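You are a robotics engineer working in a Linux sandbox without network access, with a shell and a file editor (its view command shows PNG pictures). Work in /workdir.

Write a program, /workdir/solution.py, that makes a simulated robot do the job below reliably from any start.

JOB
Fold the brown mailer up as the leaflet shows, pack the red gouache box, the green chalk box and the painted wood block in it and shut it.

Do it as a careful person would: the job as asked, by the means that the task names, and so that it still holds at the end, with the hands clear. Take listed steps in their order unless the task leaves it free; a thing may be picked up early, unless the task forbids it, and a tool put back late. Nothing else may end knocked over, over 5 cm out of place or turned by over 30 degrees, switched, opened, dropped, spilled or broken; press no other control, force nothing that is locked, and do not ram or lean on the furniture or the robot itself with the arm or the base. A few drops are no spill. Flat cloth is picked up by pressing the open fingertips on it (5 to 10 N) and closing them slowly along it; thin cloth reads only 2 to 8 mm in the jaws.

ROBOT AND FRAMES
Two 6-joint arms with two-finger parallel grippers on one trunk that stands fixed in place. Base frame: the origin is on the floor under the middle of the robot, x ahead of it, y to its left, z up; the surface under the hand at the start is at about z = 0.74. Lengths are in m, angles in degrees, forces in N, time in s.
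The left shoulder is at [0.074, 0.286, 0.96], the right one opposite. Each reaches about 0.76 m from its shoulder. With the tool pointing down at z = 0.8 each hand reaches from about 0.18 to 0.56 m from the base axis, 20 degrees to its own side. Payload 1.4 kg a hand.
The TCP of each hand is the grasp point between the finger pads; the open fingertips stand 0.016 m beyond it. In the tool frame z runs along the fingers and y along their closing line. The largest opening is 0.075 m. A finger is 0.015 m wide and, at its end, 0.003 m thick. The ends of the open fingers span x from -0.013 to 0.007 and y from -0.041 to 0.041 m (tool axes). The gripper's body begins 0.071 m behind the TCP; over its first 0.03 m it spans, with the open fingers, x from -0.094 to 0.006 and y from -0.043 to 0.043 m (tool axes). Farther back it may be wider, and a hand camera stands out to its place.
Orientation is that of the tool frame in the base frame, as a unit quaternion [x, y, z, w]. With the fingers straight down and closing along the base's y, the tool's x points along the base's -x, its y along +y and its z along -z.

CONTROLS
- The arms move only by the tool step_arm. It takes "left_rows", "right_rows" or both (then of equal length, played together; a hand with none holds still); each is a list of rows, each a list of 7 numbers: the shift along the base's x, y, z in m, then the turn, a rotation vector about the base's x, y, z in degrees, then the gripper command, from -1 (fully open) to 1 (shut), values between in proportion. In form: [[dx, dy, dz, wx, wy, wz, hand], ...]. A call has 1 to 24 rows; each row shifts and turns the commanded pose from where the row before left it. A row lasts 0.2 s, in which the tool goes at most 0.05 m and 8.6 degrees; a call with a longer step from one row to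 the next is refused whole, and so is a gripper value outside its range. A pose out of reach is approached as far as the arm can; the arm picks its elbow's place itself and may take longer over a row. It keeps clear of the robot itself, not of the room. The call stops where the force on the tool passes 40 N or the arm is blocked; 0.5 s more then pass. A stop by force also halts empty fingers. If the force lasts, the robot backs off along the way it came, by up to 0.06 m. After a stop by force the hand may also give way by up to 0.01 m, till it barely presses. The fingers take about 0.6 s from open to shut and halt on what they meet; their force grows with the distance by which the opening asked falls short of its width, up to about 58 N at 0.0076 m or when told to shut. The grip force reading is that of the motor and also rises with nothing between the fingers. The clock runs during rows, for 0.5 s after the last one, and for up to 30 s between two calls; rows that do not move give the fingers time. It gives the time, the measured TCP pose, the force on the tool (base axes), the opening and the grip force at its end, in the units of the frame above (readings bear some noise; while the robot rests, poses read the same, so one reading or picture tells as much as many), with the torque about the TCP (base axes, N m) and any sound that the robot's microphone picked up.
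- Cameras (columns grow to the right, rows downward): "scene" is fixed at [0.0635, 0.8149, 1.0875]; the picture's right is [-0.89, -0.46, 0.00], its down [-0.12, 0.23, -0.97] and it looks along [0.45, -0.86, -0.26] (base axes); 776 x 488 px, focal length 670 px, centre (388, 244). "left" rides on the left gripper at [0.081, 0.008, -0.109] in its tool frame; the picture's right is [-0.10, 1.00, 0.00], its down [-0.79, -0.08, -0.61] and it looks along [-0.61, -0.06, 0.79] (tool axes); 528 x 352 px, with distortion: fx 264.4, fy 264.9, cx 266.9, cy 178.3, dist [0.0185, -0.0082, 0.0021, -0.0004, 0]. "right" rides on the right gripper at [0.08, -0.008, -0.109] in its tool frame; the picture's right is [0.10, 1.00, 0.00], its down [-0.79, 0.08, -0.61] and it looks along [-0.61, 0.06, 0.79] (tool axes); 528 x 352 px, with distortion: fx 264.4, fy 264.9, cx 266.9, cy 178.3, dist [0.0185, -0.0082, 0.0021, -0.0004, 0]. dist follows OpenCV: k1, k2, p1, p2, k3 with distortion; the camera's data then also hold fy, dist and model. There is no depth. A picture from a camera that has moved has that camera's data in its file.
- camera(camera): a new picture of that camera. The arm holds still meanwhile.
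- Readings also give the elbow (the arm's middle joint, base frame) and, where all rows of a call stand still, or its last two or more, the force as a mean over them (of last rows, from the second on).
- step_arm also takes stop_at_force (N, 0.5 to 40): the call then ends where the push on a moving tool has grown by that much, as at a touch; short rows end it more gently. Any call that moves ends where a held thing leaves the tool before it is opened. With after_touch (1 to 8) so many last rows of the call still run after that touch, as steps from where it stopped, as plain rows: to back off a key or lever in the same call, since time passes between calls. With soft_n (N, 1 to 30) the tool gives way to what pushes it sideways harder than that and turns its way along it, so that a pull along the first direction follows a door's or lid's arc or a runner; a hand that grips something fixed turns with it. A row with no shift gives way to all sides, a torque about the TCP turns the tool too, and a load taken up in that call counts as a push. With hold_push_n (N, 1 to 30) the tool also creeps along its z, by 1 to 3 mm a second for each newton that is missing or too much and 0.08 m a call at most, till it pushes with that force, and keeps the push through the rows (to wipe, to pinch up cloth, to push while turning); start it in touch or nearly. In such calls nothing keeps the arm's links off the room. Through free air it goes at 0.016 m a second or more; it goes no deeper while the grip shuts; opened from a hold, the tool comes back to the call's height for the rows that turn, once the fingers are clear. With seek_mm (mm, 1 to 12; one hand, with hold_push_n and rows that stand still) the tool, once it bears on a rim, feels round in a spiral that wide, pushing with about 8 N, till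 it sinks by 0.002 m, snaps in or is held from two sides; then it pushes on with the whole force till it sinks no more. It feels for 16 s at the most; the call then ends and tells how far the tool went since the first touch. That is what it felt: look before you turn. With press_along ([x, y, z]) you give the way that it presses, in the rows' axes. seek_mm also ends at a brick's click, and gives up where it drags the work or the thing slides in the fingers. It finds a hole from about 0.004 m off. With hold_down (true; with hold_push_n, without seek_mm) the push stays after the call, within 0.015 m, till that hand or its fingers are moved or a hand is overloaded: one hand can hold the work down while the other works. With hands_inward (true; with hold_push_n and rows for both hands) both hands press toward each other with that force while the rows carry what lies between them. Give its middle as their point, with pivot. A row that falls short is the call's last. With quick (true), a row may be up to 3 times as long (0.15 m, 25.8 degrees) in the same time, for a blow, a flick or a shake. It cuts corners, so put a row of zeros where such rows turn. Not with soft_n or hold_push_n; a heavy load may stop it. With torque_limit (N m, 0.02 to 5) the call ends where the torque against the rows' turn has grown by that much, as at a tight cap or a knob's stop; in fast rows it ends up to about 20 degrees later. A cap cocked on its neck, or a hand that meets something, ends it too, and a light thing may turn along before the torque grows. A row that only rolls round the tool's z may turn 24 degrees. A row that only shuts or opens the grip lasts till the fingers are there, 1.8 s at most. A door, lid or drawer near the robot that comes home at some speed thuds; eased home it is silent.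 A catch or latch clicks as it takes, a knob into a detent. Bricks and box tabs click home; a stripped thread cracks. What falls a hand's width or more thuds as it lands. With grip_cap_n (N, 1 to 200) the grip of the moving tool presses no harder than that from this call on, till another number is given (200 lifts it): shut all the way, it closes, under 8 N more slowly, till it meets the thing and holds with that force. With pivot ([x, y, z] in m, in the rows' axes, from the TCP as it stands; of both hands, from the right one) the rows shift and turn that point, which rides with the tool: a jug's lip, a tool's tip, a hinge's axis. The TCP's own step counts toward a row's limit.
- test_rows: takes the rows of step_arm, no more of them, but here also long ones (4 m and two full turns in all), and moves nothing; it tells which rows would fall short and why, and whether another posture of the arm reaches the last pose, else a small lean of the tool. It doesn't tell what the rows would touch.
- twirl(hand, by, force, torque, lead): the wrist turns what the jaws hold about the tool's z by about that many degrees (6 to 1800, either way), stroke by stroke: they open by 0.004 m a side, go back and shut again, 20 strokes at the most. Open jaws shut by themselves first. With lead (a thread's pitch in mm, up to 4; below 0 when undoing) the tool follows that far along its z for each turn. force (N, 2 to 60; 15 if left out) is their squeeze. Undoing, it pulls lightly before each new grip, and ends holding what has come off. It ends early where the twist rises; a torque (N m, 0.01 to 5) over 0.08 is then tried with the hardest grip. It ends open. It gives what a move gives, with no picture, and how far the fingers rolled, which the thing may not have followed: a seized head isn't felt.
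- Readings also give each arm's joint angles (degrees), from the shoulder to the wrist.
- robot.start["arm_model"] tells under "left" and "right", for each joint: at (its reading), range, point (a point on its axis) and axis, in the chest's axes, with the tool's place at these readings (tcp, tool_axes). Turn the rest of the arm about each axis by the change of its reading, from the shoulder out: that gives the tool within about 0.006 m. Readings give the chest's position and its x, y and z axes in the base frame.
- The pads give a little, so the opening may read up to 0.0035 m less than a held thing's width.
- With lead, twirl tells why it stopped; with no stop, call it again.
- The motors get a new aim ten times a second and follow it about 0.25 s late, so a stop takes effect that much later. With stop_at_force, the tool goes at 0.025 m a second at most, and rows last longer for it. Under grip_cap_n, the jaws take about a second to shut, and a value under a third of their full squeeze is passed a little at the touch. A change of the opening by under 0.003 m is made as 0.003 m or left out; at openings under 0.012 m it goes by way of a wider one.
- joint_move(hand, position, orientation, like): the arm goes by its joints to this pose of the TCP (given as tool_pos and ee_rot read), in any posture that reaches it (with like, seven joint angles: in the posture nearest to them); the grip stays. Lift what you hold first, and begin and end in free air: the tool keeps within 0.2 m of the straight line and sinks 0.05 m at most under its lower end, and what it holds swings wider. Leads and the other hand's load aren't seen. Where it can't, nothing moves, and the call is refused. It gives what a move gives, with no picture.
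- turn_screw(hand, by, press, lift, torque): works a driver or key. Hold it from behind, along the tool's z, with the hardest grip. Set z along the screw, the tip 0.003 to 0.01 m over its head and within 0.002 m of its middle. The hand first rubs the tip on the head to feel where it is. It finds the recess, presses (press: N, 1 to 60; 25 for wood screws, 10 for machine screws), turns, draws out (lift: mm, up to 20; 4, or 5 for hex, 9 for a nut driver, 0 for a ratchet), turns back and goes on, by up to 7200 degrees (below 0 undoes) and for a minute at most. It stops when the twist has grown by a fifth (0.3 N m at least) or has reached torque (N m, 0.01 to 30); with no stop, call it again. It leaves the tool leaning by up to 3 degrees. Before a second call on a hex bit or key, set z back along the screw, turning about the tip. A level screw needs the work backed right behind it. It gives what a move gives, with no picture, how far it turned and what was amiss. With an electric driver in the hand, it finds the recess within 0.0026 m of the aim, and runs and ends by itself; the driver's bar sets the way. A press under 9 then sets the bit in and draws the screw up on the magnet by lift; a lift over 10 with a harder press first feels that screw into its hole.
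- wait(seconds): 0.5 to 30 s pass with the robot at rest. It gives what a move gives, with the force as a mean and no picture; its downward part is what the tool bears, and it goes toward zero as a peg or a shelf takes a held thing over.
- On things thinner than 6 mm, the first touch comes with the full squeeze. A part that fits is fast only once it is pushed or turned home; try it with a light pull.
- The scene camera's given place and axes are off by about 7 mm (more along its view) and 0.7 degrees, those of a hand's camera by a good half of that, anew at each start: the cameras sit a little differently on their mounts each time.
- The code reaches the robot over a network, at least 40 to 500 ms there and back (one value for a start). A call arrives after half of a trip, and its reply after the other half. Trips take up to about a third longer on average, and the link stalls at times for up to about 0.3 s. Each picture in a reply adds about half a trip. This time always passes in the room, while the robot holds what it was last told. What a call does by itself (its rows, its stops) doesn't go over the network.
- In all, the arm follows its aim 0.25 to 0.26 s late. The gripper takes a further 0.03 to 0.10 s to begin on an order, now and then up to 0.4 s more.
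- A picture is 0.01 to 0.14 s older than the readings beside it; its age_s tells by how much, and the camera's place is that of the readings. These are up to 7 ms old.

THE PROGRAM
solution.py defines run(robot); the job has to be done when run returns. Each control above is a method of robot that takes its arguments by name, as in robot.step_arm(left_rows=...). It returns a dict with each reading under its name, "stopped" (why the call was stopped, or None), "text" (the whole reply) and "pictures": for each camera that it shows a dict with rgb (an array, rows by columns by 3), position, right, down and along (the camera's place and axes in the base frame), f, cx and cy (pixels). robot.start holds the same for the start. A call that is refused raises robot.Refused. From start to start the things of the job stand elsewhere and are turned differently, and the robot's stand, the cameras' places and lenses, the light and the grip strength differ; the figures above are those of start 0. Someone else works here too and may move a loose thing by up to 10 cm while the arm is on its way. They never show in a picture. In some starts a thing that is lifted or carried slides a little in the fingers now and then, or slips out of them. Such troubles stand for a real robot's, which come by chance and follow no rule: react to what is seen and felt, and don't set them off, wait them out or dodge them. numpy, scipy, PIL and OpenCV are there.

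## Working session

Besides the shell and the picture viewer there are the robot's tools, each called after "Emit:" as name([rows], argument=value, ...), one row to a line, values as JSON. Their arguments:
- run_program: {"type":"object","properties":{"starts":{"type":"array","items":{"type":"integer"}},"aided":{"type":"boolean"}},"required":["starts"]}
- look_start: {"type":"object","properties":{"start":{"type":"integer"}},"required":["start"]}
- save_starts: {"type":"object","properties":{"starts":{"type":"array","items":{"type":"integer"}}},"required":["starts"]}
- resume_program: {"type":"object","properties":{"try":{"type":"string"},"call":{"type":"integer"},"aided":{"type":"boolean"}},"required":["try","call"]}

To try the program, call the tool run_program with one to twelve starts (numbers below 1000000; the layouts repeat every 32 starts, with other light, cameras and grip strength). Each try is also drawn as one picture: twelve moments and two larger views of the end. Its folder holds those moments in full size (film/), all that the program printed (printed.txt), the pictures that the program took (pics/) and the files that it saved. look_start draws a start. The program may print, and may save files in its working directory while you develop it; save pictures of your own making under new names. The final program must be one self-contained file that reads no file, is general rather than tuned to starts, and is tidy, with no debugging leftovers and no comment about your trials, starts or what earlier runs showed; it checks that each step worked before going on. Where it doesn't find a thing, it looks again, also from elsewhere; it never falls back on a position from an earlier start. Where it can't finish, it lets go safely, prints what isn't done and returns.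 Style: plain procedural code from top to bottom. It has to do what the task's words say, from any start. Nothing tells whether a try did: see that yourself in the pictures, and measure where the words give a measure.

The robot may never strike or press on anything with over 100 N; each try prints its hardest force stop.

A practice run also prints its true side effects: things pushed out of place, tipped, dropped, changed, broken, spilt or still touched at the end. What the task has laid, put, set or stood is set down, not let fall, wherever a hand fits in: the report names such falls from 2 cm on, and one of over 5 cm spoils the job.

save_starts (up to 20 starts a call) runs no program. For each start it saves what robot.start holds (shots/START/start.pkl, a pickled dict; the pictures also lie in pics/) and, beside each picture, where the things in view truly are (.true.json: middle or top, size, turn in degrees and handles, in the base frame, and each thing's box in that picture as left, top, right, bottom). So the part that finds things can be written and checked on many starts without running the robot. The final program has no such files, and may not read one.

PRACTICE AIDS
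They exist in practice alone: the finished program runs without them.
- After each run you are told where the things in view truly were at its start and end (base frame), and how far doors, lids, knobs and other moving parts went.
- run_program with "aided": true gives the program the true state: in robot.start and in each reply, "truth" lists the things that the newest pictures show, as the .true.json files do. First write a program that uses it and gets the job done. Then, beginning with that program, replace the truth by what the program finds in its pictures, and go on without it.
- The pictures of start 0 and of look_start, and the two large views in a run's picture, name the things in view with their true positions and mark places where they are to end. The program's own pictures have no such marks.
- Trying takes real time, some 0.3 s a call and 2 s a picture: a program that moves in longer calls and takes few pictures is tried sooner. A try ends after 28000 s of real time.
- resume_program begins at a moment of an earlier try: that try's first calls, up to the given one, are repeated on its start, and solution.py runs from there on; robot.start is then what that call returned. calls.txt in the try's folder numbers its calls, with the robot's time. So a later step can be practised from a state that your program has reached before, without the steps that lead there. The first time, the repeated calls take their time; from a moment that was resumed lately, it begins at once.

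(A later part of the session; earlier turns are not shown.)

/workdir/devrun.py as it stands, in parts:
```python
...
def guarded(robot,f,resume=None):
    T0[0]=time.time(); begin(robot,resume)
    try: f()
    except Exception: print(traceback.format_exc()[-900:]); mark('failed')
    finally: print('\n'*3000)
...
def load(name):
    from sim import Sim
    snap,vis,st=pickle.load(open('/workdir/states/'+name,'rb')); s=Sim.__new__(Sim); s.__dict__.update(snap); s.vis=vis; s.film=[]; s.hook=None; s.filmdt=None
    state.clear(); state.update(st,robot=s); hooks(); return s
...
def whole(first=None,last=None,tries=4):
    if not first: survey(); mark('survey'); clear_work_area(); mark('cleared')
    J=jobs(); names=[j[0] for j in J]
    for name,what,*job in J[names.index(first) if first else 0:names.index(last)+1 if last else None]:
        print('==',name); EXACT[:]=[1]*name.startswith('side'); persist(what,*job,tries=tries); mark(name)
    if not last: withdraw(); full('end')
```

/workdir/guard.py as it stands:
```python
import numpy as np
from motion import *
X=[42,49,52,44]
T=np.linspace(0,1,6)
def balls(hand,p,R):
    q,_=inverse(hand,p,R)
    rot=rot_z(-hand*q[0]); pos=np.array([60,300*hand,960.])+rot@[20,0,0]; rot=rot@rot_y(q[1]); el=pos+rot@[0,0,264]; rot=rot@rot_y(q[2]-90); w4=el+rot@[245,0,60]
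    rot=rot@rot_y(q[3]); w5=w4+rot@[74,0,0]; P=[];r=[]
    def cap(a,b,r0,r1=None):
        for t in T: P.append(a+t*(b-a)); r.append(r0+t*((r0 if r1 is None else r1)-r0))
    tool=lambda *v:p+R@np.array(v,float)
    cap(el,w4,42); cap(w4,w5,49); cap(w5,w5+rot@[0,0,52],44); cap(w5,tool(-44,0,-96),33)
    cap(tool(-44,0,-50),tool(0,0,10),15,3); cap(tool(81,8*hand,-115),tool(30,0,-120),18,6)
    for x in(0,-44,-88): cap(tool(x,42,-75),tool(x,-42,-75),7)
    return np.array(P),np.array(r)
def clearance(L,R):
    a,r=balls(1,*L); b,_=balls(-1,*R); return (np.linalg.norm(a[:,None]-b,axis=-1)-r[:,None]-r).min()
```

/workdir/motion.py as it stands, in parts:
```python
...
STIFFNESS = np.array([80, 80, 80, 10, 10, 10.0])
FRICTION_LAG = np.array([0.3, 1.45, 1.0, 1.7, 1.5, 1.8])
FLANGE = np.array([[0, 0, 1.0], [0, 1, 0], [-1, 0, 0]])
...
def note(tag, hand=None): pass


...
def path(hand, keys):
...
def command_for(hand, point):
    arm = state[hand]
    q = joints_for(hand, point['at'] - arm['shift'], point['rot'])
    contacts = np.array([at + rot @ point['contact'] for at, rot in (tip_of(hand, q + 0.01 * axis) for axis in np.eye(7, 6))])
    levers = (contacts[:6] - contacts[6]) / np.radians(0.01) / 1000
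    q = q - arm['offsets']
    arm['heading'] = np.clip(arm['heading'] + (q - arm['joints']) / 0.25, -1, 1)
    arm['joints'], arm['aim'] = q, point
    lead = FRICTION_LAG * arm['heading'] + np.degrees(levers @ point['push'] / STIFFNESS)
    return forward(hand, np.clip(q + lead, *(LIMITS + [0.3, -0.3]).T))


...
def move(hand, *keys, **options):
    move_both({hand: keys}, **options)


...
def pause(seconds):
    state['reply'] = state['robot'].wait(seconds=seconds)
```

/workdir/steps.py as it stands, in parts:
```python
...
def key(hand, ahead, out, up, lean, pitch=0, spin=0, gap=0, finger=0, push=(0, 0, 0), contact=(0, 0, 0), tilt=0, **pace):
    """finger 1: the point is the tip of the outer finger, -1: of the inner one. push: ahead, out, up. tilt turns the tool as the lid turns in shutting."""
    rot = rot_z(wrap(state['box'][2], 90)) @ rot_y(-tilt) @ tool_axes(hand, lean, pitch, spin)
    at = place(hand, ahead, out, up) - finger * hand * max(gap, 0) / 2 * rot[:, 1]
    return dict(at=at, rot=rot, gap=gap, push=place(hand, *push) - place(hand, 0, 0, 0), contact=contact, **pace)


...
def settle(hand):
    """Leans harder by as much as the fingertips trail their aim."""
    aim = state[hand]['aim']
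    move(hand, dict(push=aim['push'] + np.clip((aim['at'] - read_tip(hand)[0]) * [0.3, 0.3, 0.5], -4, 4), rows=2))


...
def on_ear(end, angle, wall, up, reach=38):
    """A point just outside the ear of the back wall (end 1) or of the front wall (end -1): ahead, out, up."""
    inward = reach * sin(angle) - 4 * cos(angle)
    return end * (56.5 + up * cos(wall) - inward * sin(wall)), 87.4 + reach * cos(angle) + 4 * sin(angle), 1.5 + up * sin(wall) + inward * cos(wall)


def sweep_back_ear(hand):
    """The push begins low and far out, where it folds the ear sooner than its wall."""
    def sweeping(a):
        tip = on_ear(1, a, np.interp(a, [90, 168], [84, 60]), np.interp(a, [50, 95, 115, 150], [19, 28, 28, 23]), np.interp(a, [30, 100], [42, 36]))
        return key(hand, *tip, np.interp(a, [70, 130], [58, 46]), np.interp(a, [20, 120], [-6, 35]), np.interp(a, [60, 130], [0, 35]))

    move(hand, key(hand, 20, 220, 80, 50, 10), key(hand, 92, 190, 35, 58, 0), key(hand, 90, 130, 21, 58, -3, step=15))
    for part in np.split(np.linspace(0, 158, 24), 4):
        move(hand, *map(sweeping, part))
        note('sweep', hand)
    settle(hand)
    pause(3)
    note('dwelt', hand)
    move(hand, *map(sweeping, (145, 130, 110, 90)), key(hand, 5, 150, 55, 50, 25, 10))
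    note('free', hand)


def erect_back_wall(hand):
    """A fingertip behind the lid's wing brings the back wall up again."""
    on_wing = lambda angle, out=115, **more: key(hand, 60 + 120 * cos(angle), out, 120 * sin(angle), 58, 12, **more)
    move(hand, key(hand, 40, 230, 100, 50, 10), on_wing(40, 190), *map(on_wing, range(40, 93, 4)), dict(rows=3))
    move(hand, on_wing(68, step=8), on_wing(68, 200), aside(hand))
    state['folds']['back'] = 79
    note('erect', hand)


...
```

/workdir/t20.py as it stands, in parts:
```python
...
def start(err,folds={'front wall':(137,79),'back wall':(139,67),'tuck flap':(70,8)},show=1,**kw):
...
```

```bash
cd /workdir && python3 - <<'E'
import re
s=open('motion.py').read()
s=s.replace("FRICTION_LAG = np.array([0.3, 1.45, 1.0, 1.7, 1.5, 1.8])","FRICTION_LAG = np.array([0.42, 0, 1.12, 1.45, 1.25, 1.1])       # degrees; the shoulder's grows with the arm's reach")
s=s.replace("""    lead = FRICTION_LAG * arm['heading'] + np""","""    reach = np.linalg.norm((point['at'] - 126 * point['rot'][:, 2])[:2] - [60, 300 * hand])
    lead = (FRICTION_LAG + [0, (reach - 50) / 210, 0, 0, 0, 0]) * arm['heading'] + np""")
open('motion.py','w').write(s)
s=open('steps.py').read()
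a=s.index("def sweep_back_ear"); b=s.index("def erect_back_wall")
s=s[:a]+'''def sweep_back_ear(hand):
    """The push stays low, where it folds the ear sooner than its wall."""
    def sweeping(a):
        tip = on_ear(1, a, np.interp(a, [90, 168], [80, 60]), np.interp(a, [30, 80, 115, 150], [21, 28, 28, 23]), np.interp(a, [20, 60, 100, 140], [30, 23, 23, 35]))
        return key(hand, *tip, np.interp(a, [70, 130], [58, 46]), np.interp(a, [20, 120], [-6, 35]), np.interp(a, [60, 130], [0, 35]))

    move(hand, key(hand, 20, 220, 80, 50, 10), key(hand, 92, 190, 35, 58, 0), key(hand, 90, 120, 23, 58, -3, step=15))
    for part in np.split(np.linspace(0, 160, 24), 6):
        move(hand, *map(sweeping, part))
        note('sweep', hand)
    settle(hand)
    pause(3)
    note('dwelt', hand)
    move(hand, *map(sweeping, (145, 130, 110, 90)), key(hand, 5, 150, 55, 50, 25, 10))
    note('free', hand)


'''+s[b:]
open('steps.py','w').write(s)
E
grep -n "FRICTION\|frictionloss\|damping" sim.py | head; cat t20.py; cat t13.py; ls states | tr '\n' ' '; grep -v '^$' runs/049_start15/printed.txt | cut -c1-150
```

```text
63:            J=lambda j,ax:f'<joint name="{h}{j}" axis="{S(ax)}" armature="{.032 if j<3 else .003}" damping="{5 if j<3 else 1.2}" frictionloss="{fl[j]}" solreffriction=".004 1" solimpfriction=".99 .999 .001" stiffness="{80 if j<3 else 10}" ref="{90 if j in(2,4) else 0}"/>'
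76:                W+=f'<body name="{h}f{k}" gravcomp="1"><joint name="{h}f{k}" type="slide" axis="0 {k} 0" armature=".3" damping="150"/>'+I(.07,(-.03,0,-.04),1e-4)+''.join(geom(f'{h}f{k}',fpiece(L,k),(45,45,48),fr=mu,pr=1,name=f'{h} finger{k}.{i}',**kw) for i,L in enumerate(FING))+'</body>'
80:            if par: o=f'<body name="{n}" gravcomp=".8" pos="{S((np.array(pv)-PAN[par][1])/1000)} 0"><joint name="{n}" axis="{S(ax)}" stiffness="{kc*L/1000}" damping="{L*2e-5}" armature="4e-5" frictionloss=".01" solreffriction=".004 1" solimpfriction=".9999 .9999 .001" range="{-2 if n=='lid' else -140} 178"/>'
121:            s.anchor=np.clip(getattr(s,'anchor',th),th-.02,th+.02); m.jnt_stiffness[s.cj]=k+kf; m.qpos_spring[s.ca]=(k*r+kf*s.anchor)/(k+kf); m.dof_frictionloss[s.cd]=0
127:                if s.lock[h]: m.qpos_spring[s.ca[[i0,i1,i2]]]=np.pi/2; m.jnt_stiffness[s.cj[[i0,i1,i2]]]=3; m.dof_damping[s.cd[[i0,i1,i2]]]=.02
from devrun import *
import sys
def start(err,folds={'front wall':(137,79),'back wall':(139,67),'tuck flap':(70,8)},show=1,**kw):
    import io,contextlib
    with contextlib.redirect_stdout(io.StringIO()):
        s=preset(folds,box=(.392,0,-90),**kw)
        for n in('front wall','back wall'): s.rest[s.cr.index(n)]=np.radians(64.5)
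        pause(1); note('')
    s.cards={(0,0):0}; SHOW[0]=show
    for h in HANDS: state[h]['shift']=np.array([0,0,err[2]*1.])
    state['box']=box_truth()+[err[0],err[1],0]; state['folds']={'front':80,'back':70}; print('err',err,{k:true_folds()[k] for k in('front','back')}); return s
if __name__=='__main__':
    for err in eval(sys.argv[1]):
        s=start(err)
        try: fold_ears(int(sys.argv[2]))
        except Trouble as e: print(e)
from devrun import *
import sys
s=load(sys.argv[1]); s.cards={(0,0):0}; SHOW[0]=4
try: whole(*sys.argv[2:4],tries=1)
except Trouble as e: print(e)
avg.npy back be box cal2.pkl cal9.pkl d15_back d15_box d15_cleared d15_ears+1 d15_ears-1 d15_edge d15_failed d15_front d15_gre d15_pai d15_red d15_side+1 d15_side-1 d15_survey d15_turn d23_back d23_box d23_cleared d23_ears+1 d23_ears-1 d23_edge d23_failed d23_flaps d23_front d23_gre d23_pai d23_red d23_shut d23_side+1 d23_side-1 d23_survey d23_turn d4_cleared d4_failed d4_survey d9_back d9_box d9_cleared d9_ears+1 d9_ears-1 d9_edge d9_front d9_gre d9_pai d9_red d9_side+1 d9_side-1 d9_survey d9_turn ears ears79 ears86 front in in74 in78 in80 lifted lifted74 lifted78 lifted80 pinched s15a s15b s21a sides tuck turned walls wings 157 343 top    l e(-3,-1,-4) w1 F(0,5,1) g60 rfe=84 lI=31 rbe=80 lt=15 lfe=85 F=76 B=80 lbe=82 box(-1,-4,0)
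160 354 top    l e(-1,-6,-8) w2 F(-1,5,2) g60 lI=64 lO=2
161 356 set    l e(0,4,-1) w2 F(3,0,-2) g60 lI=29 lt=2 lO=0
163 365 in     l e(-1,0,-2) w1 F(-2,2,2) g59 lt=10 lI=50 lO=88 lfe=89 lbe=89
164 367 level  l e(1,-4,3) w2 F(0,0,0) g62 lt=14 lI=65 lO=90
165 370 land   r e(-1,5,0) w2 F(-1,1,8) g27 F=78
166 371 drag   r e(2,5,1) w2 F(-4,3,8) g27 F=92
167 373 pinch  r e(5,0,1) w1 F(-3,3,5) g2 lI=68 rbe=89 rfe=88 B=78 box(2,-5,0)
168 375 stroke r e(7,2,4) w2 F(-3,4,19) g3 rbe=91 rfe=91 lW=-3 B=91
169 377 rolled l e(1,-5,2) w1 F(-3,1,2) g48 lI=114
170 380 STOP stopped in row 8 (left hand): the held thing left the tool; the comman lI=134 lt=26
172 384 shut   l e(5,2,4) w2 F(0,-1,16) g8 lI=124 lt=56 |90.5 55.7 123.7|
173 386 soft   l e(0,6,-2) w2 F(-4,-2,30) g9 lI=120 lt=59 |90.4 59.4 120.2|
174 389 lean   l e(-2,2,-4) w2 F(-3,2,28) g14 lI=113 lt=67 |90.2 66.9 113.0|
175 392 lean+  l e(1,4,2) w2 F(1,-4,22) g10 lI=111 |90.0 68.3 111.1|
176 394 open   l e(-3,2,-5) w2 F(-3,1,29) g18 lI=105 lt=71 |89.7 70.6 105.3|
177 398 soft   l e(-2,3,-5) w2 F(-3,2,36) g13 |89.8 69.8 106.3|
178 399 hard   l e(-1,6,-3) w2 F(-5,5,27) g9 lt=76 |90.3 75.9 104.4|
179 402 old    l e(0,8,-3) w3 F(-1,1,25) g20 lI=86 lt=94 |90.3 94.2 86.2| [heard: click, click]
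180 405 free   l e(3,8,0) w2 F(2,0,-2) g0 F=88
MARK first call 180 real 554
181 408 free   r e(-1,11,0) w2 F(2,0,-1) g0 rfe=85 box(-1,-5,1)
182 414 grip   l e(-7,-1,-8) w3 F(2,0,13) g9 F=90 box(-7,-11,-3)
185 424 top    r e(2,-22,-6) w5 F(0,0,-1) g60 rbe=80 box(-8,-8,-4)
188 435 top    r e(-5,10,-6) w2 F(-2,5,2) g60 rI=48 rt=17
189 437 set    r e(-5,5,-1) w2 F(2,-1,-1) g60 rI=20 rt=2
191 446 in     r e(-5,1,-3) w2 F(-2,2,3) g59 rt=15 rI=43 rO=90 rfe=90 rbe=90
192 448 level  r e(-1,-2,4) w2 F(-1,1,0) g62 rt=20 rI=58
193 450 rolled r e(-4,-1,-2) w2 F(-2,2,2) g48 rI=114 rO=88 rt=19 B=89 box(-6,-7,-3)
194 452 STOP stopped in row 11 (right hand): the held thing left the tool; the comm rI=132 rO=90 rt=30
196 456 shut   r e(3,5,6) w2 F(-3,-3,21) g8 rI=122 rt=57 |90.4 57.1 122.4|
197 458 soft   r e(-2,7,2) w2 F(-5,-4,35) g8 |90.4 58.2 121.3|
198 461 lean   r e(0,4,0) w2 F(-8,3,32) g13 rI=90 rt=91 |90.3 90.9 89.5| [heard: click, click]
199 464 free   r e(-2,1,-2) w1 F(3,0,0) g0
200 466 STOP stopped in row 3 (left hand): the force on the tool passed its limit a lt=92 box(-7,-5,-3)
201 469 free   l e(1,8,1) w2 F(2,0,-2) g0 rI=88 box(-7,-2,-3)
204 469 full   rt=92 lt=92 rO=90 rfe=90 lfe=90 lO=90 rI=88 lI=88 rbe=90 lbe=90 box(-7,-2,-3)
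      top+1=92 top-1=92 out+1=90 fro+1=90 fro-1=90 out-1=90 inn+1=88 inn-1=88 bac+1=90 bac-1=90 lid=-1 tips up [121, 120]
MARK sides call 204 real 1043
```

```bash
cd /workdir && grep -n "fl=\|fl =" sim.py | cut -c1-250; sed -n 108,140p sim.py | cut -c1-330
```

```text
62:            fl=np.radians([.3,1.45,1.0,1.7,1.5,1.8])*[80,80,80,10,10,10]*fric*(1+err*rng.uniform(-.2,.2,6)); s.fr[h]=fl
            if target: s.qc={h:q0[h]+(target[h]-q0[h])*(i+1)/n for h in H}
            s.queue.append((dict(s.qc),dict(s.g))); qc,g=s.queue[0] if len(s.queue)<30 else s.queue.pop(0)
            for h in H:
                m.qpos_spring[s.qa[h]]=np.radians(qc[h]+s.off[h]); want=.0375*(1-g[h]) if g[h]<1 else -.008
                s.gs[h]+=np.clip(want-s.gs[h],-.000625 if s.cap[h]>57 or getattr(s,'still',0) or s.gs[h]<s.gap(h)-.0005 else -.00011,.000625); gap=sum(d.qpos[a] for a,_ in s.fa[h])
                f=np.clip(7600*(s.gs[h]-gap),-s.cap[h],58)+(20000*-gap if gap<0 else 0)
                for _,a in s.fa[h]: d.qfrc_applied[a]=f
            th=d.qpos[s.ca]; r=getattr(s,'rest',0*th); s.amin=np.minimum(s.amin,th); s.amax=np.maximum(s.amax,th); y=np.radians(13); mx=np.maximum(s.amax,-s.amin)
            sg=np.sign(th); A=np.abs(th); r=r*sg; slow=np.maximum(0,s.keep/.6*.57*A-.12); fast=np.maximum(0,s.keep/.6*.49*A-.11)
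            r=np.where((slow>r)&(A>y),r+(slow-r)*.005/3.5,r); r=np.where(A>y,np.maximum(r,fast),r)*sg
            back=np.radians(31); r=np.where(r>0,np.minimum(r,np.maximum(th+back,0)),np.maximum(r,np.minimum(th-back,0))); m.qpos_spring[s.ca]=r
            M=s.kc*np.array([PAN[c][4]*(1.35 if 'top' in c else 1) for c in s.cr])/1000
            k=.84*M*np.interp(mx,[.5,1.2],[1.12,1])/np.maximum(.28,.531*mx+.147); s.rest=r; kf=.16*M/.02
            s.anchor=np.clip(getattr(s,'anchor',th),th-.02,th+.02); m.jnt_stiffness[s.cj]=k+kf; m.qpos_spring[s.ca]=(k*r+kf*s.anchor)/(k+kf); m.dof_frictionloss[s.cd]=0
            for h in H:
                i0,i1,i2=[s.cr.index(h+x) for x in(' outer wall',' wall top',' inner wall')]; a=th[[i0,i1,i2]]
                tip=-69.1*np.cos(a[0])-6.9*np.cos(a[0]+a[1])-67*np.cos(a.sum()); z=69.1*np.sin(a[0])+6.9*np.sin(a[0]+a[1])+67*np.sin(a.sum())
                if not s.lock[h] and a.sum()>4.3 and tip<10.5 and z<5 and a[1]>1.25:
                    s.lock[h]=True; s.sounds.append('click, click')
                if s.lock[h]: m.qpos_spring[s.ca[[i0,i1,i2]]]=np.pi/2; m.jnt_stiffness[s.cj[[i0,i1,i2]]]=3; m.dof_damping[s.cd[[i0,i1,i2]]]=.02
            mujoco.mj_step(m,d,5); s.t+=.005
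            if i%4==0:
                F={h:np.zeros(3) for h in H}
                for k in range(d.ncon):
                    c=d.contact[k]; a,b=s.gname[c.geom1],s.gname[c.geom2]
                    ra,rb=[x.split()[-1].startswith(('finger','body','camera','stalk','wrist','motor','fore')) for x in(a,b)]
                    if getattr(s,'cards',0) and not(ra or rb) and 'table' not in(a,b):
                        mujoco.mj_contactForce(m,d,k,f6); s.cards[a,b]=max(s.cards.get((a,b),0),f6[0])
                    if ra or rb or 'leaflet' in(a,b) or 'platform' in(a,b):
                        mujoco.mj_contactForce(m,d,k,f6); f=c.frame.reshape(3,3).T@f6[:3]
                        if ra: F[a.split()[0]]-=f
                        if rb: F[b.split()[0]]+=f
                        key=(a,b) if ra else (b,a); s.touch[key]=max(s.touch.get(key,0),f6[0])
```

```bash
cd /workdir && python3 - <<'E'
s=open('sim.py').read()
s=s.replace("fl=np.radians([.3,1.45,1.0,1.7,1.5,1.8])","fl=np.radians([.42,1.45,1.12,1.3,1.15,.95])")
s=s.replace("""                m.qpos_spring[s.qa[h]]=np.radians(qc[h]+s.off[h]); want""","""                if i==0: qq=np.degrees(d.qpos[s.qa[h]]); m.dof_frictionloss[m.joint(h+'1').dofadr[0]]=s.fr[h][1]/1.45*(264*np.sin(np.radians(qq[1]))+245*np.cos(np.radians(qq[1]+qq[2]-90))+60*np.sin(np.radians(qq[1]+qq[2]-90))+130*np.cos(np.radians(qq[1]+qq[2]-90+qq[3]))-30)/210
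                m.qpos_spring[s.qa[h]]=np.radians(qc[h]+s.off[h]); want""")
open('sim.py','w').write(s)
E
sed -n 100,108p sim.py | cut -c1-200; time python3 t20.py "[(0,0,0),(-5,5,-3)]" 1 2>&1 | cut -c1-170
```

```text
        s.scene={k:v for k,v in st['pictures']['scene'].items() if k!='rgb'}; s.mount['scene']=(err*rng.normal(0,.004,3),Rot.from_rotvec(err*rng.normal(0,.4,3),degrees=True).as_matrix())
        s.lock={h:False for h in H}; s.sounds=[]; s.t=0; s.queue=[]; s.film=[]; s.filmdt=None; s.touch={}; s.peak=0; s.cap={h:58 for h in H}; s.F={h:np.zeros(3) for h in H}; s.ncalls=0; s.amin=np.zero
        s.gname=[m.geom(i).name.split('#')[0] for i in range(m.ngeom)]
        mujoco.mj_forward(m,d); s.run(.1); s.t=0; s.start=s.reply(); s.start['pictures']={c:s.picture(c) for c in('scene',)+H} if render else {}
    def ang(s): return dict(zip(s.cr,np.degrees(s.d.qpos[s.ca])))
    def run(s,T,target=None):
        m,d=s.m,s.d; n=int(round(T/.005)); q0=dict(s.qc); f6=np.zeros(6)
        for i in range(n):
            if target: s.qc={h:q0[h]+(target[h]-q0[h])*(i+1)/n for h in H}
err (0, 0, 0) {'front': 79.0, 'back': 67.8}
  5   8 hold   r e(1,0,3) w0 F(-6,2,32) g0  {rf1|base 16 rf-1|base 16} <>
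  8  19 erect  l e(0,-1,0) w0 F(0,0,0) g0 B=78 Lid=2 lW=3 box(1,1,0)  {lf-1|lW 3 rf-1|Lid 1} <>
 10  24 sweep  l e(3,0,0) w1 F(1,1,0) g0 lbe=24  {lf1|lbe 1 lf-1|lbe 1} <>
 11  25 sweep  l e(0,2,-2) w1 F(0,1,0) g0 lbe=53  {lf1|lbe 2} <>
 12  26 sweep  l e(-1,2,-3) w1 F(0,2,-2) g0 B=76 lbe=79  {} <>
 13  28 sweep  l e(-1,2,-3) w1 F(0,1,0) g0 B=72 lbe=103  {} <>
 14  29 sweep  l e(0,3,-3) w1 F(0,1,1) g0 lbe=129  {lf1|lbe 1} <>
 15  30 sweep  l e(2,2,0) w1 F(0,1,1) g0 B=64 lbe=160  {} <>
 17  34 dwelt  l e(-2,-1,-2) w1 F(0,0,1) g0 lbe=158 box(2,2,0)  {lf1|lbe 1 lf-1|lbe 1} <>
 18  37 free   l e(0,1,-1) w0 F(0,0,0) g0 lbe=98  {} <>
 20  44 sweep  l e(-1,4,-3) w1 F(0,1,1) g0 lfe=51  {lf-1|lfe 2} <>
 21  46 turn   l e(0,2,-1) w0 F(0,0,0) g0 F=84 lfe=61  {lf-1|lfe 1 lf1|lfe 2} <>
 22  48 open   l e(2,1,0) w1 F(0,1,0) g60 F=81 lfe=65 box(3,3,0)  {lf1|lfe 1} <>
 23  50 sweep  l e(2,2,0) w1 F(0,1,0) g60 lfe=82  {lf1|lfe 1} <>
 24  51 sweep  l e(3,2,0) w1 F(0,1,0) g60 lfe=98  {lf1|lfe 1} <>
 25  52 sweep  l e(3,2,0) w1 F(0,1,0) g60 lfe=117  {lf1|lfe 2} <>
 26  56 over   l e(4,0,0) w1 F(0,0,1) g10 F=87 lfe=172  {lf1|lfe 2 lf-1|F 2} <>
 27  58 free   l e(4,1,2) w1 F(0,0,0) g54 F=78 lfe=103  {lf1|lfe 1 lf-1|F 1} <>
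 30  71 erect  l e(0,-1,0) w0 F(0,0,0) g0 B=79 box(4,4,0)  {lf-1|lW 3 rf-1|Lid 3 lf1|lW 1} <>
err (-5, 5, -3) {'front': 79.0, 'back': 67.8}
  5   8 hold   r e(0,1,0) w0 F(-3,2,24) g0 box(5,-5,0)  {rf1|base 15 rf-1|base 15} <>
  8  19 erect  l e(0,-1,0) w0 F(0,0,0) g0 B=78 lW=3  {lf-1|lW 2 rf-1|Lid 1} <>
 10  24 sweep  l e(3,0,0) w1 F(0,1,0) g0 lbe=29  {} <>
 11  25 sweep  l e(0,2,-2) w0 F(0,0,0) g0 lbe=52  {lf1|lbe 1} <>
 12  26 sweep  l e(-1,1,-3) w1 F(-1,2,1) g0 B=75 lbe=74 box(6,-4,0)  {} <>
 13  28 sweep  l e(-2,1,-2) w0 F(-1,1,0) g0 B=71 lbe=94  {} <>
 14  29 sweep  l e(-1,2,-2) w1 F(0,0,0) g0 lbe=118  {} <>
 15  30 sweep  l e(1,-1,2) w0 F(0,0,1) g0 B=62 lbe=145  {} <>
 17  34 dwelt  l e(-4,2,-8) w2 F(0,0,1) g0 lbe=142  {lf1|lbe 1} <>
 18  37 free   l e(0,1,-1) w0 F(0,0,0) g0 lbe=88  {} <>
 20  44 sweep  l e(-3,4,-4) w2 F(0,1,0) g0 lfe=36 box(7,-3,0)  {lf-1|lfe 2} <>
 21  46 turn   l e(0,2,-1) w0 F(0,1,0) g0 F=85 lfe=48  {lf1|lfe 2} <>
 22  48 open   l e(1,2,-1) w1 F(0,1,0) g60 lfe=52  {lf1|lfe 1} <>
 23  50 sweep  l e(2,2,0) w1 F(0,1,0) g60 F=83 lfe=71  {lf1|lfe 1} <>
 24  51 sweep  l e(3,1,0) w1 F(0,1,1) g60 lfe=90  {lf1|lfe 2} <>
 25  52 sweep  l e(4,1,1) w1 F(0,1,0) g60 lfe=110  {lf1|lfe 1} <>
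 26  56 over   l e(5,0,0) w1 F(0,0,1) g10 lfe=173  {lf1|lfe 3 lf-1|F 3} <>
 27  58 free   l e(4,1,2) w1 F(0,0,0) g54 F=76 lfe=104  {lf1|lfe 1 lf-1|F 1} <>
 30  71 erect  l e(0,-1,0) w0 F(0,0,0) g0 B=78 box(8,-2,0)  {lf-1|lW 3} <>
real	0m47.339s
user	0m46.693s
sys	0m0.155s
```

```bash
cd /workdir && cat >> devrun.py <<'E'
def which(robot,cands):
    """the (run, mark) whose reply is the one that this resumed run starts with"""
    for c in cands:
        n,st=pickle.load(open('/workdir/runs/%s/%s.pkl'%c[:2],'rb'))
        if np.allclose(st['reply']['left_tool_pos'],robot.start['left_tool_pos'],atol=6e-4) and abs(st['reply']['time']-robot.start['time'])<1: return c
    raise SystemExit('no mark fits')
def resumed(robot,cands,tries=1):
    c=which(robot,cands); print('began',time.strftime('%X'),c); guarded(robot,lambda:whole(*c[2:],tries=tries),c[:2])
E
cat > solution.py <<'E'
import sys,os; sys.path.insert(0,'/workdir')
from devrun import *
def run(robot):
    late=os.path.exists('/workdir/v/flag')
    resumed(robot,[('050_start0','front','box'),('050_start3','turn','edge','edge' if late else None)])
    open('/workdir/v/flag','w')
E
rm -f v/flag
```

```text
(no output)
```

Emit:
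resume_program(try="050_start0", call=122, aided=true)

```text
start 0: the program crashed; ended at 278 s after 0 calls; force stops 0; side effects: none; picture: runs/056_start0/film.png
truly, at the start (base frame, m): brown mailer middle [0.508, -0.066, 0.741], turned 19.0 degrees; red gouache box middle [0.404, -0.341, 0.748], turned 2.0 degrees; brown mailer inside top [0.507, -0.062, 0.743], turned 19.0 degrees; green chalk box middle [0.543, -0.325, 0.748], turned -10.0 degrees; painted wood block middle [0.441, 0.316, 0.748], turned -42.0 degrees; brown mailer left inner wall middle [0.319, -0.132, 0.741], turned to 0.0 degrees (shut 90.0, open 0.0); brown mailer left wall top middle [0.354, -0.12, 0.741], turned to 0.0 degrees (shut 90.0, open 0.0); brown mailer left lid wing middle [0.349, 0.07, 0.741], turned to 0.0 degrees (shut 90.0, open 0.0); brown mailer left outer wall middle [0.389, -0.107, 0.741], turned to -0.0 degrees (shut 90.0, open 0.0); brown mailer left front ear middle [0.431, -0.188, 0.741], turned to -0.0 degrees (shut 90.0, open 0.0); brown mailer left back ear middle [0.372, -0.018, 0.741], turned to 0.0 degrees (shut 90.0, open 0.0); brown mailer lid middle [0.448, 0.104, 0.741], turned to -0.0 degrees (shut 90.0, open 0.0); brown mailer tuck flap middle [0.42, 0.185, 0.741], turned to -0.0 degrees (shut 90.0, open 0.0); brown mailer back wall middle [0.478, 0.02, 0.741], turned to -0.0 degrees (shut 90.0, open 0.0); brown mailer front wall middle [0.538, -0.152, 0.741], turned to 0.0 degrees (shut 90.0, open 0.0); brown mailer right lid wing middle [0.548, 0.139, 0.741], turned to 0.0 degrees (shut 90.0, open 0.0)
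truly, at the end (base frame, m): brown mailer middle [0.409, -0.056, 0.741], turned 1.0 degrees; red gouache box middle [0.403, -0.367, 0.748], turned 0.0 degrees; brown mailer inside top [0.409, -0.052, 0.743], turned 1.0 degrees; green chalk box middle [0.543, -0.325, 0.748], turned -10.0 degrees; painted wood block middle [0.414, 0.368, 0.748], turned 1.0 degrees; brown mailer tuck flap middle [0.407, 0.052, 0.945], turned to 6.6 degrees (shut 90.0, open 0.0); brown mailer left front ear middle [0.297, -0.12, 0.774], turned to -1.0 degrees (shut 90.0, open 0.0); brown mailer front wall middle [0.409, -0.118, 0.775], turned to 79.7 degrees (shut 90.0, open 0.0); brown mailer left lid wing middle [0.302, 0.032, 0.861], turned to 0.0 degrees (shut 90.0, open 0.0); brown mailer lid middle [0.407, 0.033, 0.861], turned to 0.1 degrees (shut 90.0, open 0.0); brown mailer left outer wall middle [0.283, -0.057, 0.742], turned to 0.0 degrees (shut 90.0, open 0.0); brown mailer right front ear middle [0.522, -0.117, 0.774], turned to -1.0 degrees (shut 90.0, open 0.0); brown mailer right lid wing middle [0.513, 0.034, 0.861], turned to 1.3 degrees (shut 90.0, open 0.0); brown mailer left back ear middle [0.295, 0.009, 0.773], turned to -1.3 degrees (shut 90.0, open 0.0); brown mailer left wall top middle [0.245, -0.058, 0.742], turned to 0.1 degrees (shut 90.0, open 0.0); brown mailer back wall middle [0.408, 0.01, 0.775], turned to 74.7 degrees (shut 90.0, open 0.0)
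truly, parts that move: brown mailer left inner wall turns from 90 (shut) to 0 (open) degrees: 0 at the start, 0 to 0 on the way, 0 at the end; brown mailer left wall top turns from 90 (shut) to 0 (open) degrees: 0 at the start, 0 to 0.1 on the way, 0.1 at the end; brown mailer left lid wing turns from 90 (shut) to 0 (open) degrees: 0 at the start, 0 to 0 on the way, 0 at the end; brown mailer left outer wall turns from 90 (shut) to 0 (open) degrees: -0 at the start, -0 to -0 on the way, 0 at the end; brown mailer left front ear turns from 90 (shut) to 0 (open) degrees: -0 at the start, -1 to -0 on the way, -1 at the end; brown mailer left back ear turns from 90 (shut) to 0 (open) degrees: 0 at the start, -1.3 to 0 on the way, -1.3 at the end; brown mailer lid turns from 90 (shut) to 0 (open) degrees: -0 at the start, -0 to 0.1 on the way, 0.1 at the end; brown mailer tuck flap turns from 90 (shut) to 0 (open) degrees: -0 at the start, -0 to 6.6 on the way, 6.6 at the end
no mark fits
```

Emit:
resume_program(try="050_start3", call=92, aided=true)

```text
start 3: the program crashed; ended at 145 s after 0 calls; force stops 0; side effects: none; picture: runs/057_start3/film.png
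truly, at the start (base frame, m): brown mailer middle [0.425, 0.114, 0.741], turned -86.0 degrees; red gouache box middle [0.364, -0.321, 0.748], turned -19.0 degrees; brown mailer inside top [0.429, 0.114, 0.743], turned -86.0 degrees; green chalk box middle [0.501, -0.307, 0.748], turned -179.0 degrees; painted wood block middle [0.466, 0.424, 0.748], turned 102.0 degrees; brown mailer right front ear middle [0.343, -0.004, 0.741], turned to -0.0 degrees (shut 90.0, open 0.0); brown mailer right inner wall middle [0.438, -0.086, 0.741], turned to 0.0 degrees (shut 90.0, open 0.0); brown mailer right wall top middle [0.435, -0.049, 0.741], turned to 0.0 degrees (shut 90.0, open 0.0); brown mailer left front ear middle [0.328, 0.221, 0.741], turned to -0.0 degrees (shut 90.0, open 0.0); brown mailer right outer wall middle [0.433, -0.011, 0.741], turned to -0.0 degrees (shut 90.0, open 0.0); brown mailer front wall middle [0.334, 0.108, 0.741], turned to 0.0 degrees (shut 90.0, open 0.0); brown mailer left outer wall middle [0.417, 0.239, 0.741], turned to -0.0 degrees (shut 90.0, open 0.0); brown mailer left wall top middle [0.414, 0.277, 0.741], turned to 0.0 degrees (shut 90.0, open 0.0); brown mailer right back ear middle [0.522, 0.007, 0.741], turned to 0.0 degrees (shut 90.0, open 0.0); brown mailer left inner wall middle [0.412, 0.314, 0.741], turned to 0.0 degrees (shut 90.0, open 0.0); brown mailer left back ear middle [0.507, 0.232, 0.741], turned to 0.0 degrees (shut 90.0, open 0.0)
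truly, at the end (base frame, m): brown mailer middle [0.399, -0.046, 0.742], turned -1.0 degrees; red gouache box middle [0.401, -0.365, 0.748], turned -2.0 degrees; brown mailer inside top [0.4, -0.042, 0.743], turned -1.0 degrees; green chalk box middle [0.492, -0.429, 0.748], turned -179.0 degrees; painted wood block middle [0.466, 0.424, 0.748], turned 102.0 degrees; brown mailer front wall middle [0.398, -0.137, 0.742], turned to -0.0 degrees (shut 90.0, open 0.0); brown mailer left lid wing middle [0.298, 0.136, 0.742], turned to 0.0 degrees (shut 90.0, open 0.0); brown mailer lid middle [0.403, 0.134, 0.741], turned to 0.0 degrees (shut 90.0, open 0.0); brown mailer left front ear middle [0.285, -0.133, 0.742], turned to 0.0 degrees (shut 90.0, open 0.0); brown mailer tuck flap middle [0.405, 0.22, 0.742], turned to 0.0 degrees (shut 90.0, open 0.0); brown mailer left outer wall middle [0.274, -0.044, 0.742], turned to 0.0 degrees (shut 90.0, open 0.0); brown mailer back wall middle [0.401, 0.045, 0.742], turned to -0.0 degrees (shut 90.0, open 0.0); brown mailer left back ear middle [0.289, 0.046, 0.742], turned to 0.0 degrees (shut 90.0, open 0.0); brown mailer left wall top middle [0.236, -0.043, 0.741], turned to -0.1 degrees (shut 90.0, open 0.0); brown mailer right lid wing middle [0.508, 0.132, 0.742], turned to 0.0 degrees (shut 90.0, open 0.0); brown mailer right front ear middle [0.51, -0.138, 0.742], turned to 0.0 degrees (shut 90.0, open 0.0)
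truly, parts that move: brown mailer right front ear turns from 90 (shut) to 0 (open) degrees: -0 at the start, -0 to -0 on the way, 0 at the end; brown mailer right inner wall turns from 90 (shut) to 0 (open) degrees: 0 at the start, 0 to 0 on the way, 0 at the end; brown mailer right wall top turns from 90 (shut) to 0 (open) degrees: 0 at the start, 0 to 0 on the way, 0 at the end; brown mailer left front ear turns from 90 (shut) to 0 (open) degrees: -0 at the start, -0 to -0 on the way, 0 at the end; brown mailer right outer wall turns from 90 (shut) to 0 (open) degrees: -0 at the start, -0 to -0 on the way, -0 at the end; brown mailer front wall turns from 90 (shut) to 0 (open) degrees: 0 at the start, 0 to 0 on the way, -0 at the end; brown mailer left outer wall turns from 90 (shut) to 0 (open) degrees: -0 at the start, -0 to -0 on the way, 0 at the end; brown mailer left wall top turns from 90 (shut) to 0 (open) degrees: 0 at the start, -0.1 to 0 on the way, -0.1 at the end
no mark fits
```

```bash
cd /workdir; ls -la --time-style=full-iso runs/056_start0 runs/057_start3 | cut -c30-; python3 -c "
import pickle
for c in [('050_start0','front'),('050_start3','turn')]:
    n,st=pickle.load(open('runs/%s/%s.pkl'%c,'rb')); print(n,st['reply']['time'],st['reply']['left_tool_pos'],st['reply']['right_tool_pos'])
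"; tail -3 runs/056_start0/calls.txt | cut -c1-200; sed -n 120,124p runs/050_start0/calls.txt | cut -c1-200
```

```text
4096 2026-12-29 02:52:56.886371491 +0000 .
4096 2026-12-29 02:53:13.254370756 +0000 ..
2297 1970-01-01 00:00:00.000000000 +0000 calls.txt
4096 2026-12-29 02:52:56.866371492 +0000 film
4350 1970-01-01 00:00:00.000000000 +0000 film.png
4096 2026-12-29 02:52:10.535789818 +0000 pics
  13 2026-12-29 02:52:10.562373571 +0000 printed.txt
 261 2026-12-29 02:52:08.333404419 +0000 solution.py



096 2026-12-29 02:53:54.126368920 +0000 .
096 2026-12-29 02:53:13.254370756 +0000 ..
690 1970-01-01 00:00:00.000000000 +0000 calls.txt
096 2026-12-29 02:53:54.114368921 +0000 film
359 1970-01-01 00:00:00.000000000 +0000 film.png
096 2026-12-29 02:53:14.900477074 +0000 pics
 13 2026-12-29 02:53:14.946370680 +0000 printed.txt
261 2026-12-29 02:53:13.260844898 +0000 solution.py
122 277.2 [0.3237, 0.2405, 0.9562] [0.3358, -0.2494, 0.9518]
92 144.9 [0.3508, 0.1368, 0.9489] [0.352, -0.1211, 0.9474]
120 277.2 s step_arm
121 277.4 s camera
122 277.7 s camera
120 277.2 s step_arm
121 277.4 s camera
122 277.7 s camera
123 283.1 s step_arm
124 287.4 s step_arm
```

```bash
cd /workdir && cat > solution.py <<'E'
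import sys,os; sys.path.insert(0,'/workdir')
from devrun import *
def run(robot): guarded(robot,lambda:whole('box',tries=2),('050_start0','front'))
E
```

```text
(no output)
```

Emit:
resume_program(try="050_start0", call=122, aided=true)

```text
start 0: the program ran to its end; ended at 976 s after 355 calls; force stops 2, the hardest at 41 N; side effects: none; picture: runs/058_start0/film.png
truly, at the start (base frame, m): brown mailer middle [0.508, -0.066, 0.741], turned 19.0 degrees; red gouache box middle [0.404, -0.341, 0.748], turned 2.0 degrees; brown mailer inside top [0.507, -0.062, 0.743], turned 19.0 degrees; green chalk box middle [0.543, -0.325, 0.748], turned -10.0 degrees; painted wood block middle [0.441, 0.316, 0.748], turned -42.0 degrees; brown mailer left inner wall middle [0.319, -0.132, 0.741], turned to 0.0 degrees (shut 90.0, open 0.0); brown mailer left wall top middle [0.354, -0.12, 0.741], turned to 0.0 degrees (shut 90.0, open 0.0); brown mailer left lid wing middle [0.349, 0.07, 0.741], turned to 0.0 degrees (shut 90.0, open 0.0); brown mailer left outer wall middle [0.389, -0.107, 0.741], turned to -0.0 degrees (shut 90.0, open 0.0); brown mailer left front ear middle [0.431, -0.188, 0.741], turned to -0.0 degrees (shut 90.0, open 0.0); brown mailer left back ear middle [0.372, -0.018, 0.741], turned to 0.0 degrees (shut 90.0, open 0.0); brown mailer lid middle [0.448, 0.104, 0.741], turned to -0.0 degrees (shut 90.0, open 0.0); brown mailer tuck flap middle [0.42, 0.185, 0.741], turned to -0.0 degrees (shut 90.0, open 0.0); brown mailer back wall middle [0.478, 0.02, 0.741], turned to -0.0 degrees (shut 90.0, open 0.0); brown mailer front wall middle [0.538, -0.152, 0.741], turned to 0.0 degrees (shut 90.0, open 0.0); brown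 mailer right lid wing middle [0.548, 0.139, 0.741], turned to 0.0 degrees (shut 90.0, open 0.0)
truly, at the end (base frame, m): brown mailer middle [0.395, 0.008, 0.741], turned -88.0 degrees; red gouache box middle [0.405, 0.008, 0.751], turned 8.0 degrees; brown mailer inside top [0.399, 0.009, 0.743], turned -88.0 degrees; green chalk box middle [0.394, 0.01, 0.768], turned 4.0 degrees; painted wood block middle [0.414, 0.368, 0.748], turned 1.0 degrees; brown mailer left lid wing middle [0.447, 0.116, 0.865], turned to 1.3 degrees (shut 90.0, open 0.0); brown mailer left wall top middle [0.391, 0.096, 0.81], turned to 93.6 degrees (shut 90.0, open 0.0); brown mailer right lid wing middle [0.456, -0.094, 0.865], turned to 1.3 degrees (shut 90.0, open 0.0); brown mailer left outer wall middle [0.391, 0.099, 0.776], turned to 89.6 degrees (shut 90.0, open 0.0); brown mailer right wall top middle [0.398, -0.079, 0.81], turned to 91.8 degrees (shut 90.0, open 0.0); brown mailer left inner wall middle [0.391, 0.092, 0.776], turned to 85.8 degrees (shut 90.0, open 0.0); brown mailer left back ear middle [0.423, 0.097, 0.775], turned to 89.5 degrees (shut 90.0, open 0.0); brown mailer right front ear middle [0.366, -0.08, 0.775], turned to 89.5 degrees (shut 90.0, open 0.0); brown mailer right outer wall middle [0.398, -0.083, 0.776], turned to 89.6 degrees (shut 90.0, open 0.0); brown mailer right inner wall middle [0.398, -0.075, 0.776], turned to 87.6 degrees (shut 90.0, open 0.0); brown mailer right back ear middle [0.43, -0.078, 0.775], turned to 89.5 degrees (shut 90.0, open 0.0)
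truly, parts that move: brown mailer left inner wall turns from 90 (shut) to 0 (open) degrees: 0 at the start, 0 to 105.9 on the way, 85.8 at the end; brown mailer left wall top turns from 90 (shut) to 0 (open) degrees: 0 at the start, -0.4 to 95.1 on the way, 93.6 at the end; brown mailer left lid wing turns from 90 (shut) to 0 (open) degrees: 0 at the start, 0 to 7.8 on the way, 1.3 at the end; brown mailer left outer wall turns from 90 (shut) to 0 (open) degrees: -0 at the start, -0 to 94.1 on the way, 89.6 at the end; brown mailer left front ear turns from 90 (shut) to 0 (open) degrees: -0 at the start, -1 to 169 on the way, 89.5 at the end; brown mailer left back ear turns from 90 (shut) to 0 (open) degrees: 0 at the start, -1.3 to 151.6 on the way, 89.5 at the end; brown mailer lid turns from 90 (shut) to 0 (open) degrees: -0 at the start, -0 to 2.7 on the way, 0.1 at the end; brown mailer tuck flap turns from 90 (shut) to 0 (open) degrees: -0 at the start, -0 to 6.7 on the way, 6.7 at the end
```

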